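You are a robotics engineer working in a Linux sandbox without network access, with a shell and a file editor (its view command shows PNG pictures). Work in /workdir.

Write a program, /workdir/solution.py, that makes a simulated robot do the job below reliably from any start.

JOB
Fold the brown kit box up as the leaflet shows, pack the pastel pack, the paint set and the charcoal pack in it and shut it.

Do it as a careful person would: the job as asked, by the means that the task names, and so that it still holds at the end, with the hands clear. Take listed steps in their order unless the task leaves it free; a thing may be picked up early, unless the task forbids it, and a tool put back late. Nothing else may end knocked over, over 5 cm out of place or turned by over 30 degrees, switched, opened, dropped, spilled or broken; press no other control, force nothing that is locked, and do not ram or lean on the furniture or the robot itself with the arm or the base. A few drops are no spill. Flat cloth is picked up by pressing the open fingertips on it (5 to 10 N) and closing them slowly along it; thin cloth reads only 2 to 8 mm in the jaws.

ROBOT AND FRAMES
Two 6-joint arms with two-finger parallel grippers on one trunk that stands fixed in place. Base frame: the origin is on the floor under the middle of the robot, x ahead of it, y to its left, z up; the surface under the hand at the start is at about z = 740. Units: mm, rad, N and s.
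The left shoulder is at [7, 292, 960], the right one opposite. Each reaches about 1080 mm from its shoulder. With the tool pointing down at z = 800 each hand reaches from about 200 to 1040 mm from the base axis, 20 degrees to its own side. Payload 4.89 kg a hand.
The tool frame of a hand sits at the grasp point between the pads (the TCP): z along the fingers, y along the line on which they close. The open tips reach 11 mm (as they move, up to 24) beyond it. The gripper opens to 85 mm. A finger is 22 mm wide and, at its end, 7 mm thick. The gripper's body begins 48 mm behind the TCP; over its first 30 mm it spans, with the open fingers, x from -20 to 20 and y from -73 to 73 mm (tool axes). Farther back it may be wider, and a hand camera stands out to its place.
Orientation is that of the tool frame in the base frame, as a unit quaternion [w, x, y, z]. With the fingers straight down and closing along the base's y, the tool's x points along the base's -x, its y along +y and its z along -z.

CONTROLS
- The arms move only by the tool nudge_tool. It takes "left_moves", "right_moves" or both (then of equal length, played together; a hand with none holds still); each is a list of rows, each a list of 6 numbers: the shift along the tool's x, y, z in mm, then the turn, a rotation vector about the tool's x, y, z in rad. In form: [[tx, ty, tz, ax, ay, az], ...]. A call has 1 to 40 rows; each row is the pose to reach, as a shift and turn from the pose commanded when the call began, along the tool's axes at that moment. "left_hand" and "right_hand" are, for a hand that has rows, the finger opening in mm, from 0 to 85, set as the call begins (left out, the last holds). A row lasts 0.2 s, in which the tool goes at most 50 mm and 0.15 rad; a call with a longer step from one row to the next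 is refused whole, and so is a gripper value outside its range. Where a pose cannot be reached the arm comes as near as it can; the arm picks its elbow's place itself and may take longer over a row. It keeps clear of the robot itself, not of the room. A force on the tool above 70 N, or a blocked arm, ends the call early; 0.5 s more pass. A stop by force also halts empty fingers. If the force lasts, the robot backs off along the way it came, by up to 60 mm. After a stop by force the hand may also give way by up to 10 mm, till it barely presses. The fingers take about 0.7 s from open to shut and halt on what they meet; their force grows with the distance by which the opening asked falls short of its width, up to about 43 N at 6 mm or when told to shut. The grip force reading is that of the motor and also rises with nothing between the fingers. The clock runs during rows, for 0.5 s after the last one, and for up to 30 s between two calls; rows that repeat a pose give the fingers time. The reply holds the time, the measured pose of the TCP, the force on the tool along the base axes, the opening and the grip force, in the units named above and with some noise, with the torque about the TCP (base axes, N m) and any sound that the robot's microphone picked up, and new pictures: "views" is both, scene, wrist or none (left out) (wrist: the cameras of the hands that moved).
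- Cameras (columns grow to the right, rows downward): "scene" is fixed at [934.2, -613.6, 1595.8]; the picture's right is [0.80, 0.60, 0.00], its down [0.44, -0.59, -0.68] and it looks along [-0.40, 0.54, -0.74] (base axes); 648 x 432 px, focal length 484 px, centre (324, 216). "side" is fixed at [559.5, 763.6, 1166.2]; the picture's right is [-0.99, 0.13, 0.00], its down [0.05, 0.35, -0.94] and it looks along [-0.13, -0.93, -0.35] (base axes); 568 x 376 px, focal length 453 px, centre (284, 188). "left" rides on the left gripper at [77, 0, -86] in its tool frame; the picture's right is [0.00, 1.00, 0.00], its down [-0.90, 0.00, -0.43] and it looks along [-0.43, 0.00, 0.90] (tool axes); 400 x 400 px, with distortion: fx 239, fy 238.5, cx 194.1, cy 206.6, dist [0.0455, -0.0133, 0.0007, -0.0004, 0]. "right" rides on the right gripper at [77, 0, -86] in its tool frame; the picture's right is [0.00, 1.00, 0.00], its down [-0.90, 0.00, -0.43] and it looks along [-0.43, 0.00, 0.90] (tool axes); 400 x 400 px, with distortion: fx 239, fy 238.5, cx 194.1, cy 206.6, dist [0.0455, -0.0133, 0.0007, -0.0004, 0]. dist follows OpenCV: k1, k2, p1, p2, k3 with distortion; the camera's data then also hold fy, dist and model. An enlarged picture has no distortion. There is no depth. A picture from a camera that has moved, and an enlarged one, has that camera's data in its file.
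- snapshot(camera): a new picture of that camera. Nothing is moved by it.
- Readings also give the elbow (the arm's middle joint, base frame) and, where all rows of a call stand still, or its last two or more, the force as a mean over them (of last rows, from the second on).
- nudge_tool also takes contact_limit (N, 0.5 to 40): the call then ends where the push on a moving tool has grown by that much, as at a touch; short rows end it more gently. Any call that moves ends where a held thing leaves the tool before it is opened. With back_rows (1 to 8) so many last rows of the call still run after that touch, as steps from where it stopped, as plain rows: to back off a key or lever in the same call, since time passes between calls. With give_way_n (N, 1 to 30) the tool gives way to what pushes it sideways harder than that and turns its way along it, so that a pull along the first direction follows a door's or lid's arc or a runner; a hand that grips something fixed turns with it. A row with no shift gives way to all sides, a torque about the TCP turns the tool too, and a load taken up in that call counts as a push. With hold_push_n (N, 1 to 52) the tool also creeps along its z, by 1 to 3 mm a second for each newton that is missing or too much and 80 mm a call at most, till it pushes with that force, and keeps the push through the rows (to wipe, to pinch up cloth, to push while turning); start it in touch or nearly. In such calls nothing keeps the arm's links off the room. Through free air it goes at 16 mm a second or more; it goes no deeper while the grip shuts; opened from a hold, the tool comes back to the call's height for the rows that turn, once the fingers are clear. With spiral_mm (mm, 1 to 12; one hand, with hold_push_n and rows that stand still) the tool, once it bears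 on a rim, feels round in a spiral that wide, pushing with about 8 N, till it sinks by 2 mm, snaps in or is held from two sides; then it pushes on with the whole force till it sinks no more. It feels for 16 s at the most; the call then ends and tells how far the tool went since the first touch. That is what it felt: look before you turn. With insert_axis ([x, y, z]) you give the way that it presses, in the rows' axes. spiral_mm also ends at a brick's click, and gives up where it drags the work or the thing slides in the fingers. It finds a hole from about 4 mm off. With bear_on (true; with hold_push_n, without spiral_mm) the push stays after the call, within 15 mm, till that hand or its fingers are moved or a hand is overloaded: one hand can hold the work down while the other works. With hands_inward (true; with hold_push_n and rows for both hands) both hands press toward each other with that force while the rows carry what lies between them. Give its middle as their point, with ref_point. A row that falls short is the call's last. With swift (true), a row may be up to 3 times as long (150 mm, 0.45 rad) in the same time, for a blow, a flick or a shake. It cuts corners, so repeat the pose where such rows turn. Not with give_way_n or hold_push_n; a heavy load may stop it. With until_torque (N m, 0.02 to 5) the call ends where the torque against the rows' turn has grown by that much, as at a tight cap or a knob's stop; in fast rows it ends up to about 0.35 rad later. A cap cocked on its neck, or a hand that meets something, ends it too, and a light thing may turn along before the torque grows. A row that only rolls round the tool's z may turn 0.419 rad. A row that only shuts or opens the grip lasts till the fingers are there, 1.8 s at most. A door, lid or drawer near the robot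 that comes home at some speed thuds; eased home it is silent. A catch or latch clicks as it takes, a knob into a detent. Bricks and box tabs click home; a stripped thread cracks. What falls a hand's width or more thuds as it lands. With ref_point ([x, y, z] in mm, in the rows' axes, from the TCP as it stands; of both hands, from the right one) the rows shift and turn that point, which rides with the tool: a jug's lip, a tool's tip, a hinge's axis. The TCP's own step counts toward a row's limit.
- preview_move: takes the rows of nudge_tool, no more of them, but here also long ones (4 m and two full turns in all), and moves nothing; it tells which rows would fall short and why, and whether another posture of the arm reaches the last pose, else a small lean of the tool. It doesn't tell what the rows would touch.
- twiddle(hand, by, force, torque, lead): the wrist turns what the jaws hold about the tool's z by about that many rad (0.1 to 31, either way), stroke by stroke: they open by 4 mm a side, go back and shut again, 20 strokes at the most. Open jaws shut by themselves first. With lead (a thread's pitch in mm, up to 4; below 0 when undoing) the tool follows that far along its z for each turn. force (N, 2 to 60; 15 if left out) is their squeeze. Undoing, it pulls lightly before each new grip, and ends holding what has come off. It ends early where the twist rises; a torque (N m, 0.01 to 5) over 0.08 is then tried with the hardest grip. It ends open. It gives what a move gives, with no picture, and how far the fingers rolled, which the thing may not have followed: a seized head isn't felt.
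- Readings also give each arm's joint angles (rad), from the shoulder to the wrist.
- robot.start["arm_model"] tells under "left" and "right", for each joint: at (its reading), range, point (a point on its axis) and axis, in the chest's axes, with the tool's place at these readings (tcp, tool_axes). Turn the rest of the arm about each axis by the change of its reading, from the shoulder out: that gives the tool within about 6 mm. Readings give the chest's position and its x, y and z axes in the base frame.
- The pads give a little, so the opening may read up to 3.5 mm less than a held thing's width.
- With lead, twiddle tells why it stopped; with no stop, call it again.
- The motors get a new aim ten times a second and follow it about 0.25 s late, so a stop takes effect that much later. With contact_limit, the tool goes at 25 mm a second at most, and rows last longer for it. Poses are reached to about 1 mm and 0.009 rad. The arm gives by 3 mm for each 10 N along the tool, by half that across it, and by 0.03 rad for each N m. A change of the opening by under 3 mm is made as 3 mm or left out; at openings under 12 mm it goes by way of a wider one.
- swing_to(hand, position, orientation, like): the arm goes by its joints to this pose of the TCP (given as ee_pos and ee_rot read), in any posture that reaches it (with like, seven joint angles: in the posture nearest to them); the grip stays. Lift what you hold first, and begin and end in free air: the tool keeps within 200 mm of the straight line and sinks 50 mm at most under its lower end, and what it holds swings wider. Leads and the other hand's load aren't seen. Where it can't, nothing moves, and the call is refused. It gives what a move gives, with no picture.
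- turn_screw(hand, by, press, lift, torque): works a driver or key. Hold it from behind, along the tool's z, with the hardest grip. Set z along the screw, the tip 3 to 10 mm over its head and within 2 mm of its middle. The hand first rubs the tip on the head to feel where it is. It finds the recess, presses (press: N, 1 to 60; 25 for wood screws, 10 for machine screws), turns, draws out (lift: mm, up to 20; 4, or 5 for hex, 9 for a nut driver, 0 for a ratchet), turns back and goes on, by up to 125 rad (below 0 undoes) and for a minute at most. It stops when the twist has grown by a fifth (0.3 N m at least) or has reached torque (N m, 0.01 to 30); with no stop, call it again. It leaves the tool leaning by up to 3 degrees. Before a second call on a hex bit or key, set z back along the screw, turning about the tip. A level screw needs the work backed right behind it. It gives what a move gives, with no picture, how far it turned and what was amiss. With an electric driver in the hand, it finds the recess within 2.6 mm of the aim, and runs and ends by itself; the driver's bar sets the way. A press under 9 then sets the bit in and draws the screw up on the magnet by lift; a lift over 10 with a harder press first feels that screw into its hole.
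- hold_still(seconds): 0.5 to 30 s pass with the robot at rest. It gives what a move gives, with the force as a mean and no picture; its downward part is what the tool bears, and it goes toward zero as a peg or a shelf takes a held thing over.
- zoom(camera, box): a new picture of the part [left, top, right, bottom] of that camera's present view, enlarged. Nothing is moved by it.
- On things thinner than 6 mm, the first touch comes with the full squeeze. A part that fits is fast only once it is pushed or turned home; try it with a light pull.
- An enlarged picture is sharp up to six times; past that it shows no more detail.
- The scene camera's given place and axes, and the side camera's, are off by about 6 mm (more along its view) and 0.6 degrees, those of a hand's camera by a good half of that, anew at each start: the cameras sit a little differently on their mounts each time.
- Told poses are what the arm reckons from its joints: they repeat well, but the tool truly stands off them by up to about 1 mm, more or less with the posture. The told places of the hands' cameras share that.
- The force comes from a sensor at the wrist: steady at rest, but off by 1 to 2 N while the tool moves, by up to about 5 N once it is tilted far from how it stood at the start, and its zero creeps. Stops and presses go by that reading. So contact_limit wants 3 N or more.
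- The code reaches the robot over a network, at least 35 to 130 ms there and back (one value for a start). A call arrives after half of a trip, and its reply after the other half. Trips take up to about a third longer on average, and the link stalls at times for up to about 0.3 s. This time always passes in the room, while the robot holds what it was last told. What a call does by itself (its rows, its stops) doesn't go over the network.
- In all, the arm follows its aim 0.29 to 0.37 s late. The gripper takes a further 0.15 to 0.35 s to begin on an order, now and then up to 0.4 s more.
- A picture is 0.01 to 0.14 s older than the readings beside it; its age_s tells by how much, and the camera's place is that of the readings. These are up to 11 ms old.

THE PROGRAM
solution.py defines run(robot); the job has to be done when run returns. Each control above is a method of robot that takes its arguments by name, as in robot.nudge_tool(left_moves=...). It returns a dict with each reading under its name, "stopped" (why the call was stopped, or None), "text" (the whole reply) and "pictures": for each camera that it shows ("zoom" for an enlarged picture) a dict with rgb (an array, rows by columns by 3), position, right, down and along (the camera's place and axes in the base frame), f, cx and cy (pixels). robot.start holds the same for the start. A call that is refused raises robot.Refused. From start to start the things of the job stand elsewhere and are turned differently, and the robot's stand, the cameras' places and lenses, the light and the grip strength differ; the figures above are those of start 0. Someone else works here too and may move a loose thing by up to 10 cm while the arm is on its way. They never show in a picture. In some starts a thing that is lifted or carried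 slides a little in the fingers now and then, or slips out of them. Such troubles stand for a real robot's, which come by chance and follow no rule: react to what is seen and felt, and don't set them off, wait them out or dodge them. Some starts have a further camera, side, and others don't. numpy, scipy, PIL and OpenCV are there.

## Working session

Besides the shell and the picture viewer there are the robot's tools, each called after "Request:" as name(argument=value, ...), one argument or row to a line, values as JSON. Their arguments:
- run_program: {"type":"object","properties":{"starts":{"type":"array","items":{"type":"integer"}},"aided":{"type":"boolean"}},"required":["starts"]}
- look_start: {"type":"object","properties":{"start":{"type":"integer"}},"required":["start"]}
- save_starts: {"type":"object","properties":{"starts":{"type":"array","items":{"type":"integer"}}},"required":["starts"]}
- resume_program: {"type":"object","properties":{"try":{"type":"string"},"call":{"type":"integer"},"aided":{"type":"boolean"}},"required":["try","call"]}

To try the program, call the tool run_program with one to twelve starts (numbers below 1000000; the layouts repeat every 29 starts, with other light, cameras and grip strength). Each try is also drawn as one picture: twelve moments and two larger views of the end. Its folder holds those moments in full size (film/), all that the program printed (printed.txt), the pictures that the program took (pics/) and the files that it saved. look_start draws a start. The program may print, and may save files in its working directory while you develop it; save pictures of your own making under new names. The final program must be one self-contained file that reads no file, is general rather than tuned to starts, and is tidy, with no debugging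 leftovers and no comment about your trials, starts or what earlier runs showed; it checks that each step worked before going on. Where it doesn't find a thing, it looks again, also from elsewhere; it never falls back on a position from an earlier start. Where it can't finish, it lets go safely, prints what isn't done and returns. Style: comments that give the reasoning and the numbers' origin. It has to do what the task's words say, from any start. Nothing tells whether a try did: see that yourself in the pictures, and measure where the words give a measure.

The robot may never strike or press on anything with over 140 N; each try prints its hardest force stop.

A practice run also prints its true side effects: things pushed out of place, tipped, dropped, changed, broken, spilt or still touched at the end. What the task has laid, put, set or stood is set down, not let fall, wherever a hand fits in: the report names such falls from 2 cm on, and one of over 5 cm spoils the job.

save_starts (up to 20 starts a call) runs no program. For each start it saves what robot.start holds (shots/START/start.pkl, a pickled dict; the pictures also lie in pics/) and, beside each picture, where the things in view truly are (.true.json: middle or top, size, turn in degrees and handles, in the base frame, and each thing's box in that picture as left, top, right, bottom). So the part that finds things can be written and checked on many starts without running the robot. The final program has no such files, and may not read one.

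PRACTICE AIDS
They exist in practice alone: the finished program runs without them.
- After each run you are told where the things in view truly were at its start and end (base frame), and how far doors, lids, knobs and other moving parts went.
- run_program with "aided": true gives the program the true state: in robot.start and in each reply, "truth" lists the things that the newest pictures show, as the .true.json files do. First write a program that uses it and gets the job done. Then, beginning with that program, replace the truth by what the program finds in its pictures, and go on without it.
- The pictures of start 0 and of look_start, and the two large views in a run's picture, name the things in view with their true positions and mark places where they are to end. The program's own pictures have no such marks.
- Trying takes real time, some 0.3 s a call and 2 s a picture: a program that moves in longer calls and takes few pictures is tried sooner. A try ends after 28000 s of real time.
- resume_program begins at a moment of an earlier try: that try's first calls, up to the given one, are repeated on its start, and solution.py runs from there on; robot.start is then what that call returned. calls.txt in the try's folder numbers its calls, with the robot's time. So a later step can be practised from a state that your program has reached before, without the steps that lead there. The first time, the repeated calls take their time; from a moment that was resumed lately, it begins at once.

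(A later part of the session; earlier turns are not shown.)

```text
truly, at the end (base frame, mm): brown kit box middle [476.0, -83.0, 741.0], turned -53.0 degrees; pastel pack middle [449.0, -47.0, 751.0], turned -142.0 degrees; brown kit box inside top [477.0, -83.0, 742.0], turned -53.0 degrees; paint set middle [505.0, -117.0, 750.0], turned 38.0 degrees; charcoal pack middle [478.0, -80.0, 750.0], turned 37.0 degrees; brown kit box right front ear middle [461.0, -167.0, 768.0], turned to 89.6 degrees (shut 90.0, open 0.0); brown kit box left back ear middle [490.0, 1.0, 768.0], turned to 89.5 degrees (shut 90.0, open 0.0); brown kit box left lid wing middle [429.0, -18.0, 774.0], turned to 96.8 degrees (shut 90.0, open 0.0); brown kit box left side middle [423.0, -15.0, 768.0], turned to 89.3 degrees (shut 90.0, open 0.0); brown kit box wall top middle [426.0, -121.0, 794.0], turned to 84.6 degrees (shut 90.0, open 0.0); brown kit box right lid wing middle [526.0, -146.0, 774.0], turned to 96.2 degrees (shut 90.0, open 0.0); brown kit box right side middle [528.0, -152.0, 768.0], turned to 89.3 degrees (shut 90.0, open 0.0); brown kit box front wall middle [424.0, -123.0, 768.0], turned to 89.5 degrees (shut 90.0, open 0.0); brown kit box lid flap middle [430.0, -118.0, 771.0], turned to 86.2 degrees (shut 90.0, open 0.0); brown kit box inner wall middle [428.0, -120.0, 768.0], turned to 95.8 degrees (shut 90.0, open 0.0); brown kit box back wall middle [528.0, -44.0, 768.0], turned to 87.8 degrees (shut 90.0, open 0.0)
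truly, parts that move: brown kit box left lid wing turns from 90 (shut) to 0 (open) degrees: 0 at the start, 0 to 165 on the way, 96.8 at the end; brown kit box left back ear turns from 90 (shut) to 0 (open) degrees: 0 at the start, -9.9 to 145.6 on the way, 89.5 at the end; brown kit box back wall turns from 90 (shut) to 0 (open) degrees: -0 at the start, -0.4 to 90.5 on the way, 87.8 at the end; brown kit box lid turns from 90 (shut) to 0 (open) degrees: -0 at the start, -0 to 92.4 on the way, 92.3 at the end; brown kit box left side turns from 90 (shut) to 0 (open) degrees: -0 at the start, -0 to 142.6 on the way, 89.3 at the end; brown kit box lid flap turns from 90 (shut) to 0 (open) degrees: -0 at the start, -0 to 114.6 on the way, 86.2 at the end; brown kit box right lid wing turns from 90 (shut) to 0 (open) degrees: 0 at the start, 0 to 164.2 on the way, 96.2 at the end; brown kit box right back ear turns from 90 (shut) to 0 (open) degrees: 0 at the start, -9.2 to 145.2 on the way, 89.5 at the end
The box is folded, packed and shut.

start 104: the program ran to its end; ended at 1149 s after 564 calls; force stops 0; side effects: none; picture: runs/060_start104/film.png
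truly, at the start (base frame, mm): brown kit box middle [379.0, -51.0, 741.0], turned -75.0 degrees; pastel pack middle [361.0, 246.0, 749.0], turned 103.0 degrees; brown kit box inside top [381.0, -51.0, 742.0], turned -75.0 degrees; paint set middle [345.0, -354.0, 748.0], turned -110.0 degrees; charcoal pack middle [457.0, -333.0, 748.0], turned 94.0 degrees; brown kit box left lid wing middle [529.0, 95.0, 741.0], turned to 0.0 degrees (shut 90.0, open 0.0); brown kit box left back ear middle [438.0, 80.0, 741.0], turned to 0.0 degrees (shut 90.0, open 0.0); brown kit box lid middle [552.0, -5.0, 741.0], turned to -0.0 degrees (shut 90.0, open 0.0); brown kit box lid flap middle [633.0, 16.0, 741.0], turned to -0.0 degrees (shut 90.0, open 0.0); brown kit box back wall middle [468.0, -28.0, 741.0], turned to -0.0 degrees (shut 90.0, open 0.0); leaflet middle [800.0, 8.0, 873.0], turned -93.0 degrees; brown kit box left side middle [350.0, 57.0, 741.0], turned to -0.0 degrees (shut 90.0, open 0.0); brown kit box right lid wing middle [582.0, -103.0, 741.0], turned to 0.0 degrees (shut 90.0, open 0.0); brown kit box right back ear middle [496.0, -136.0, 741.0], turned to 0.0 degrees (shut 90.0, open 0.0); brown kit box left front ear middle [262.0, 33.0, 741.0], turned to -0.0 degrees (shut 90.0, open 0.0); brown kit box right side middle [409.0, -160.0, 741.0], turned to -0.0 degrees (shut 90.0, open 0.0)
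truly, at the end (base frame, mm): brown kit box middle [345.0, -62.0, 741.0], turned -75.0 degrees; pastel pack middle [336.0, -18.0, 751.0], turned -164.0 degrees; brown kit box inside top [346.0, -61.0, 742.0], turned -75.0 degrees; paint set middle [361.0, -103.0, 750.0], turned -164.0 degrees; charcoal pack middle [349.0, -59.0, 750.0], turned 14.0 degrees; brown kit box right lid wing middle [368.0, -139.0, 774.0], turned to 96.1 degrees (shut 90.0, open 0.0); brown kit box right side middle [368.0, -145.0, 768.0], turned to 89.3 degrees (shut 90.0, open 0.0); brown kit box left back ear middle [390.0, 11.0, 768.0], turned to 89.5 degrees (shut 90.0, open 0.0); brown kit box left lid wing middle [326.0, 17.0, 774.0], turned to 95.9 degrees (shut 90.0, open 0.0); brown kit box left side middle [322.0, 22.0, 768.0], turned to 89.3 degrees (shut 90.0, open 0.0); brown kit box right front ear middle [300.0, -133.0, 768.0], turned to 89.6 degrees (shut 90.0, open 0.0); brown kit box right back ear middle [421.0, -101.0, 768.0], turned to 89.5 degrees (shut 90.0, open 0.0); brown kit box back wall middle [408.0, -44.0, 768.0], turned to 87.8 degrees (shut 90.0, open 0.0); brown kit box lid middle [351.0, -60.0, 794.0], turned to 92.4 degrees (shut 90.0, open 0.0); brown kit box wall top middle [285.0, -78.0, 794.0], turned to 85.6 degrees (shut 90.0, open 0.0); brown kit box left front ear middle [270.0, -23.0, 768.0], turned to 89.6 degrees (shut 90.0, open 0.0)
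truly, parts that move: brown kit box left lid wing turns from 90 (shut) to 0 (open) degrees: 0 at the start, 0 to 164.1 on the way, 95.9 at the end; brown kit box left back ear turns from 90 (shut) to 0 (open) degrees: 0 at the start, -8.8 to 145.7 on the way, 89.5 at the end; brown kit box lid turns from 90 (shut) to 0 (open) degrees: -0 at the start, -0.1 to 92.4 on the way, 92.4 at the end; brown kit box lid flap turns from 90 (shut) to 0 (open) degrees: -0 at the start, -0 to 114.6 on the way, 86.2 at the end; brown kit box back wall turns from 90 (shut) to 0 (open) degrees: -0 at the start, -1.3 to 90.5 on the way, 87.8 at the end; brown kit box left side turns from 90 (shut) to 0 (open) degrees: -0 at the start, -0 to 142 on the way, 89.3 at the end; brown kit box right lid wing turns from 90 (shut) to 0 (open) degrees: 0 at the start, 0 to 164.1 on the way, 96.1 at the end; brown kit box right back ear turns from 90 (shut) to 0 (open) degrees: 0 at the start, -10.3 to 145.4 on the way, 89.5 at the end
The box is folded, packed and shut.

start 139: the program ran to its end; ended at 1270 s after 673 calls; force stops 0; side effects: none; picture: runs/060_start139/film.png
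truly, at the start (base frame, mm): brown kit box middle [448.0, -79.0, 741.0], turned -123.0 degrees; pastel pack middle [462.0, 174.0, 749.0], turned 95.0 degrees; brown kit box inside top [449.0, -80.0, 742.0], turned -123.0 degrees; paint set middle [437.0, -340.0, 748.0], turned -78.0 degrees; charcoal pack middle [522.0, -308.0, 749.0], turned 98.0 degrees; brown kit box left side middle [510.0, 15.0, 741.0], turned to -0.0 degrees (shut 90.0, open 0.0); brown kit box left front ear middle [433.0, 65.0, 741.0], turned to 0.0 degrees (shut 90.0, open 0.0); brown kit box left back ear middle [585.0, -35.0, 741.0], turned to -0.0 degrees (shut 90.0, open 0.0); brown kit box front wall middle [372.0, -29.0, 741.0], turned to 0.0 degrees (shut 90.0, open 0.0); brown kit box left lid wing middle [656.0, -94.0, 741.0], turned to 0.0 degrees (shut 90.0, open 0.0); brown kit box wall top middle [348.0, -13.0, 741.0], turned to 0.0 degrees (shut 90.0, open 0.0); brown kit box back wall middle [524.0, -129.0, 741.0], turned to -0.0 degrees (shut 90.0, open 0.0); brown kit box inner wall middle [324.0, 3.0, 741.0], turned to -0.0 degrees (shut 90.0, open 0.0); brown kit box right lid wing middle [544.0, -265.0, 741.0], turned to -0.0 degrees (shut 90.0, open 0.0); brown kit box lid middle [597.0, -177.0, 741.0], turned to -0.0 degrees (shut 90.0, open 0.0); brown kit box right back ear middle [462.0, -223.0, 741.0], turned to -0.0 degrees (shut 90.0, open 0.0)
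truly, at the end (base frame, mm): brown kit box middle [421.0, -55.0, 741.0], turned -123.0 degrees; pastel pack middle [448.0, -17.0, 751.0], turned 148.0 degrees; brown kit box inside top [422.0, -56.0, 742.0], turned -123.0 degrees; paint set middle [400.0, -92.0, 750.0], turned 147.0 degrees; charcoal pack middle [425.0, -54.0, 750.0], turned -33.0 degrees; brown kit box right back ear middle [442.0, -138.0, 768.0], turned to 89.5 degrees (shut 90.0, open 0.0); brown kit box left front ear middle [400.0, 26.0, 768.0], turned to 89.6 degrees (shut 90.0, open 0.0); brown kit box right lid wing middle [380.0, -124.0, 774.0], turned to 97.0 degrees (shut 90.0, open 0.0); brown kit box left lid wing middle [467.0, 11.0, 774.0], turned to 96.1 degrees (shut 90.0, open 0.0); brown kit box left side middle [468.0, 17.0, 768.0], turned to 89.3 degrees (shut 90.0, open 0.0); brown kit box right side middle [375.0, -128.0, 768.0], turned to 89.3 degrees (shut 90.0, open 0.0); brown kit box wall top middle [369.0, -21.0, 794.0], turned to 84.4 degrees (shut 90.0, open 0.0); brown kit box back wall middle [477.0, -91.0, 768.0], turned to 87.8 degrees (shut 90.0, open 0.0); brown kit box lid flap middle [374.0, -25.0, 771.0], turned to 86.2 degrees (shut 90.0, open 0.0); brown kit box front wall middle [367.0, -20.0, 768.0], turned to 89.5 degrees (shut 90.0, open 0.0); brown kit box inner wall middle [371.0, -23.0, 768.0], turned to 96.1 degrees (shut 90.0, open 0.0)
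truly, parts that move: brown kit box left side turns from 90 (shut) to 0 (open) degrees: -0 at the start, -0 to 141.6 on the way, 89.3 at the end; brown kit box left front ear turns from 90 (shut) to 0 (open) degrees: 0 at the start, -7.9 to 146.5 on the way, 89.6 at the end; brown kit box left back ear turns from 90 (shut) to 0 (open) degrees: -0 at the start, -7.8 to 146.3 on the way, 89.5 at the end; brown kit box front wall turns from 90 (shut) to 0 (open) degrees: 0 at the start, 0 to 90.5 on the way, 89.5 at the end; brown kit box left lid wing turns from 90 (shut) to 0 (open) degrees: 0 at the start, 0 to 164.1 on the way, 96.1 at the end; brown kit box wall top turns from 90 (shut) to 0 (open) degrees: 0 at the start, 0 to 87.9 on the way, 84.4 at the end; brown kit box back wall turns from 90 (shut) to 0 (open) degrees: -0 at the start, -0.2 to 87.8 on the way, 87.8 at the end; brown kit box inner wall turns from 90 (shut) to 0 (open) degrees: -0 at the start, -0 to 155.9 on the way, 96.1 at the end
folding the left side: the charcoal pack slipped out of the fingers
folding the left side: the charcoal pack slipped out of the fingers
folding the left side: a pack had to be moved aside
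The box is folded, packed and shut.

start 112: the program ran to its end; ended at 1108 s after 574 calls; force stops 0; side effects: none; picture: runs/060_start112/film.png
truly, at the start (base frame, mm): brown kit box middle [532.0, 55.0, 741.0], turned -78.0 degrees; pastel pack middle [505.0, 261.0, 749.0], turned 146.0 degrees; brown kit box inside top [533.0, 56.0, 742.0], turned -78.0 degrees; paint set middle [481.0, -242.0, 748.0], turned -57.0 degrees; charcoal pack middle [591.0, -294.0, 748.0], turned 98.0 degrees; brown kit box left side middle [508.0, 165.0, 741.0], turned to -0.0 degrees (shut 90.0, open 0.0); brown kit box left back ear middle [597.0, 184.0, 741.0], turned to 0.0 degrees (shut 90.0, open 0.0); brown kit box back wall middle [621.0, 75.0, 741.0], turned to -0.0 degrees (shut 90.0, open 0.0); brown kit box right side middle [556.0, -55.0, 741.0], turned to -0.0 degrees (shut 90.0, open 0.0); brown kit box left front ear middle [419.0, 146.0, 741.0], turned to -0.0 degrees (shut 90.0, open 0.0); brown kit box right back ear middle [644.0, -35.0, 741.0], turned to 0.0 degrees (shut 90.0, open 0.0); brown kit box front wall middle [443.0, 36.0, 741.0], turned to -0.0 degrees (shut 90.0, open 0.0); brown kit box left lid wing middle [688.0, 194.0, 741.0], turned to 0.0 degrees (shut 90.0, open 0.0); brown kit box right front ear middle [466.0, -74.0, 741.0], turned to -0.0 degrees (shut 90.0, open 0.0); brown kit box wall top middle [415.0, 30.0, 741.0], turned to -0.0 degrees (shut 90.0, open 0.0); brown kit box lid middle [707.0, 93.0, 741.0], turned to -0.0 degrees (shut 90.0, open 0.0)
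truly, at the end (base frame, mm): brown kit box middle [499.0, 50.0, 741.0], turned -79.0 degrees; pastel pack middle [492.0, 94.0, 751.0], turned -169.0 degrees; brown kit box inside top [500.0, 50.0, 742.0], turned -79.0 degrees; paint set middle [510.0, 8.0, 750.0], turned -170.0 degrees; charcoal pack middle [502.0, 51.0, 750.0], turned 12.0 degrees; brown kit box left lid wing middle [486.0, 129.0, 774.0], turned to 96.4 degrees (shut 90.0, open 0.0); brown kit box left side middle [482.0, 134.0, 768.0], turned to 89.3 degrees (shut 90.0, open 0.0); brown kit box right side middle [516.0, -35.0, 768.0], turned to 89.3 degrees (shut 90.0, open 0.0); brown kit box right lid wing middle [517.0, -28.0, 774.0], turned to 97.5 degrees (shut 90.0, open 0.0); brown kit box right front ear middle [449.0, -18.0, 768.0], turned to 89.6 degrees (shut 90.0, open 0.0); brown kit box left front ear middle [427.0, 93.0, 768.0], turned to 89.6 degrees (shut 90.0, open 0.0); brown kit box left back ear middle [549.0, 119.0, 768.0], turned to 89.5 degrees (shut 90.0, open 0.0); brown kit box wall top middle [438.0, 38.0, 794.0], turned to 86.6 degrees (shut 90.0, open 0.0); brown kit box lid flap middle [443.0, 39.0, 771.0], turned to 86.2 degrees (shut 90.0, open 0.0); brown kit box front wall middle [436.0, 37.0, 768.0], turned to 89.5 degrees (shut 90.0, open 0.0); brown kit box inner wall middle [440.0, 38.0, 768.0], turned to 93.9 degrees (shut 90.0, open 0.0)
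truly, parts that move: brown kit box left side turns from 90 (shut) to 0 (open) degrees: -0 at the start, -0 to 142.7 on the way, 89.3 at the end; brown kit box left back ear turns from 90 (shut) to 0 (open) degrees: 0 at the start, -10.1 to 146.4 on the way, 89.5 at the end; brown kit box back wall turns from 90 (shut) to 0 (open) degrees: -0 at the start, -0.4 to 90.5 on the way, 87.8 at the end; brown kit box right side turns from 90 (shut) to 0 (open) degrees: -0 at the start, -0 to 143.5 on the way, 89.3 at the end; brown kit box left front ear turns from 90 (shut) to 0 (open) degrees: -0 at the start, -10.2 to 146 on the way, 89.6 at the end; brown kit box right back ear turns from 90 (shut) to 0 (open) degrees: 0 at the start, -11.7 to 146.3 on the way, 89.5 at the end; brown kit box front wall turns from 90 (shut) to 0 (open) degrees: -0 at the start, -0 to 90.5 on the way, 89.5 at the end; brown kit box left lid wing turns from 90 (shut) to 0 (open) degrees: 0 at the start, 0 to 164.6 on the way, 96.4 at the end
folding the left side: a pack had to be moved aside
The box is folded, packed and shut.

start 113: the program ran to its end; ended at 1061 s after 529 calls; force stops 0; side effects: none; picture: runs/060_start113/film.png
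truly, at the start (base frame, mm): brown kit box middle [463.0, 7.0, 741.0], turned -108.0 degrees; pastel pack middle [462.0, 289.0, 749.0], turned -84.0 degrees; brown kit box inside top [464.0, 6.0, 742.0], turned -108.0 degrees; paint set middle [422.0, -255.0, 748.0], turned -96.0 degrees; charcoal pack middle [552.0, -294.0, 748.0], turned -2.0 degrees; brown kit box left side middle [498.0, 114.0, 741.0], turned to -0.0 degrees (shut 90.0, open 0.0); brown kit box left back ear middle [584.0, 85.0, 741.0], turned to 0.0 degrees (shut 90.0, open 0.0); brown kit box right lid wing middle [605.0, -147.0, 741.0], turned to 0.0 degrees (shut 90.0, open 0.0); brown kit box left front ear middle [411.0, 142.0, 741.0], turned to -0.0 degrees (shut 90.0, open 0.0); brown kit box left lid wing middle [668.0, 48.0, 741.0], turned to 0.0 degrees (shut 90.0, open 0.0); brown kit box back wall middle [550.0, -22.0, 741.0], turned to -0.0 degrees (shut 90.0, open 0.0); brown kit box front wall middle [377.0, 35.0, 741.0], turned to -0.0 degrees (shut 90.0, open 0.0); brown kit box lid middle [633.0, -49.0, 741.0], turned to -0.0 degrees (shut 90.0, open 0.0); brown kit box right back ear middle [515.0, -128.0, 741.0], turned to 0.0 degrees (shut 90.0, open 0.0); brown kit box lid flap middle [712.0, -75.0, 741.0], turned to -0.0 degrees (shut 90.0, open 0.0); brown kit box wall top middle [349.0, 44.0, 741.0], turned to -0.0 degrees (shut 90.0, open 0.0)
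truly, at the end (base frame, mm): brown kit box middle [435.0, 22.0, 741.0], turned -108.0 degrees; pastel pack middle [450.0, 64.0, 751.0], turned -18.0 degrees; brown kit box inside top [436.0, 22.0, 742.0], turned -108.0 degrees; paint set middle [425.0, -21.0, 750.0], turned 162.0 degrees; charcoal pack middle [438.0, 22.0, 750.0], turned -18.0 degrees; brown kit box right lid wing middle [412.0, -55.0, 774.0], turned to 95.1 degrees (shut 90.0, open 0.0); brown kit box left lid wing middle [462.0, 98.0, 774.0], turned to 95.1 degrees (shut 90.0, open 0.0); brown kit box left side middle [461.0, 104.0, 768.0], turned to 89.3 degrees (shut 90.0, open 0.0); brown kit box right side middle [408.0, -60.0, 768.0], turned to 89.3 degrees (shut 90.0, open 0.0); brown kit box left front ear middle [393.0, 96.0, 768.0], turned to 89.6 degrees (shut 90.0, open 0.0); brown kit box right back ear middle [476.0, -52.0, 768.0], turned to 89.5 degrees (shut 90.0, open 0.0); brown kit box wall top middle [375.0, 41.0, 794.0], turned to 86.7 degrees (shut 90.0, open 0.0); brown kit box right front ear middle [358.0, -13.0, 768.0], turned to 89.6 degrees (shut 90.0, open 0.0); brown kit box left back ear middle [512.0, 58.0, 768.0], turned to 89.5 degrees (shut 90.0, open 0.0); brown kit box lid middle [440.0, 20.0, 794.0], turned to 92.4 degrees (shut 90.0, open 0.0); brown kit box lid flap middle [381.0, 40.0, 771.0], turned to 86.1 degrees (shut 90.0, open 0.0)
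truly, parts that move: brown kit box left side turns from 90 (shut) to 0 (open) degrees: -0 at the start, -0 to 142.8 on the way, 89.3 at the end; brown kit box left back ear turns from 90 (shut) to 0 (open) degrees: 0 at the start, -10.3 to 144.1 on the way, 89.5 at the end; brown kit box right lid wing turns from 90 (shut) to 0 (open) degrees: 0 at the start, 0 to 163.1 on the way, 95.1 at the end; brown kit box left front ear turns from 90 (shut) to 0 (open) degrees: -0 at the start, -10.3 to 146.5 on the way, 89.6 at the end; brown kit box left lid wing turns from 90 (shut) to 0 (open) degrees: 0 at the start, 0 to 163.4 on the way, 95.1 at the end; brown kit box back wall turns from 90 (shut) to 0 (open) degrees: -0 at the start, -0.2 to 87.8 on the way, 87.8 at the end; brown kit box front wall turns from 90 (shut) to 0 (open) degrees: -0 at the start, -0 to 90.5 on the way, 89.5 at the end; brown kit box lid turns from 90 (shut) to 0 (open) degrees: -0 at the start, -0 to 92.5 on the way, 92.4 at the end
The box is folded, packed and shut.
```

```bash
cd /workdir && cmp solution.py runs/060_start113/solution.py && cmp solution.py runs/059_start91/solution.py && echo "same file in both batches"; cat runs/059_start*/printed.txt runs/060_start*/printed.txt | sed -E 's/^[^:]*: //; s/the (pastel pack|paint set|charcoal pack)/a pack/' | sort | uniq -c; grep -l slipped runs/059_start*/printed.txt runs/060_start*/printed.txt; grep -n -i -E "trial|earlier run|start [0-9]|debug|truth|open\(" solution.py; tail -22 solution.py
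```

```text
same file in both batches
     20 The box is folded, packed and shut.
      9 a pack had to be moved aside
      3 a pack is not between the fingers
      6 a pack slipped out of the fingers
runs/059_start105/printed.txt
runs/059_start91/printed.txt
runs/060_start139/printed.txt
runs/060_start96/printed.txt


def run(robot):
    job = Job(robot)
    steps = job.steps()
    try:
        while steps:
            _, step, arguments = steps[0]
            try:
                step(*arguments)
            except (Setback, robot.Refused):    # each step begins by looking, so it can be repeated
                job.recover()
                step(*arguments)
            steps.pop(0)
        print("The box is folded, packed and shut.")
    except Exception as trouble:                # whatever it was, the hands still have to let go
        print(f"Stopped: {trouble!r}. Not done: {', '.join(what for what, *_ in steps)}.")
    for _ in range(2):
        try:
            return job.hands_off()
        except (Setback, robot.Refused) as trouble:
            print(f"The hands are not clear yet: {trouble}.")
```

View /workdir/runs/060_start139/film.png

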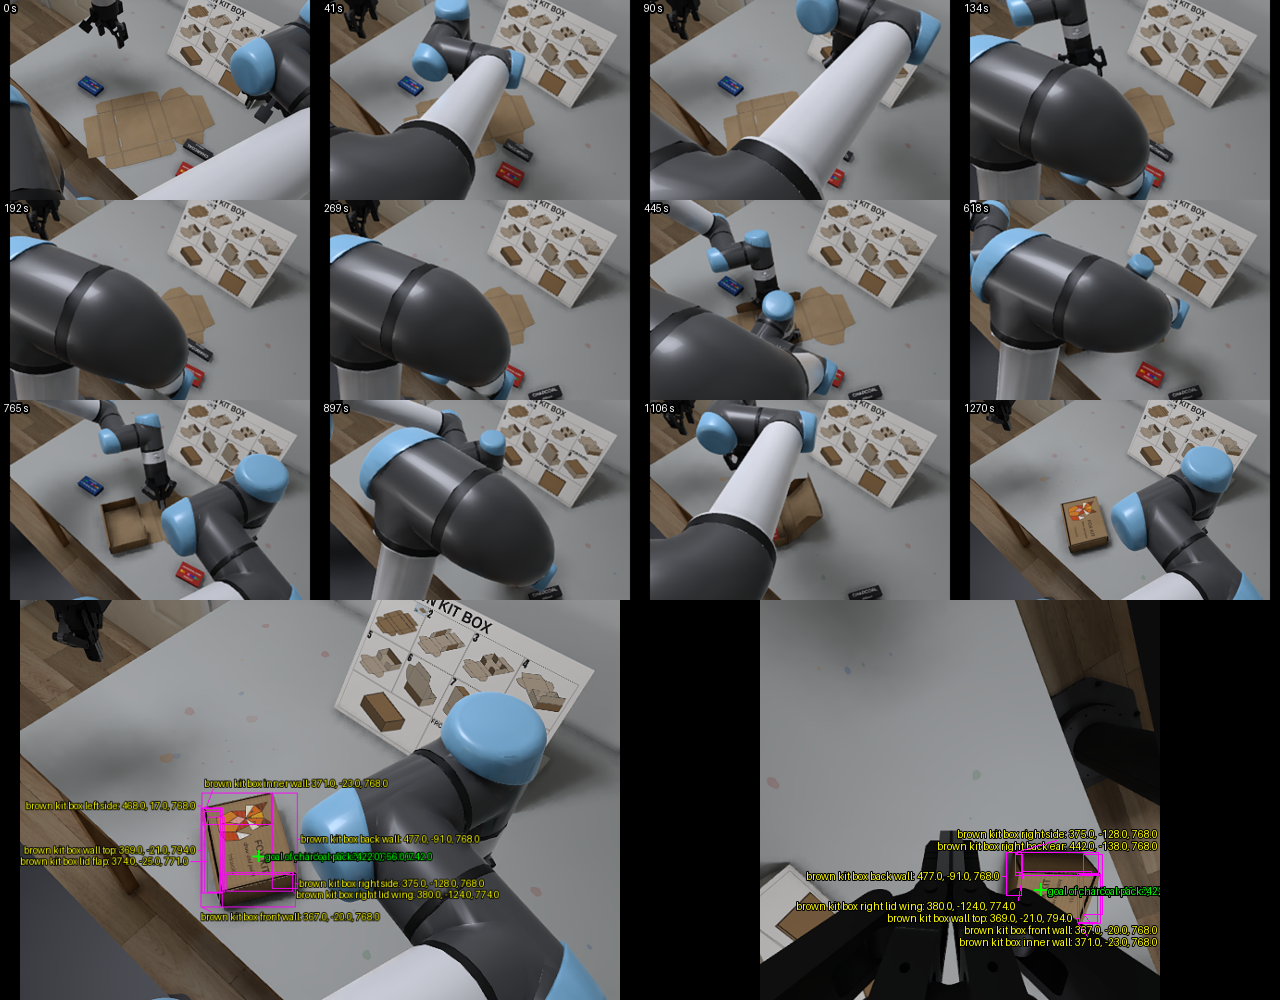

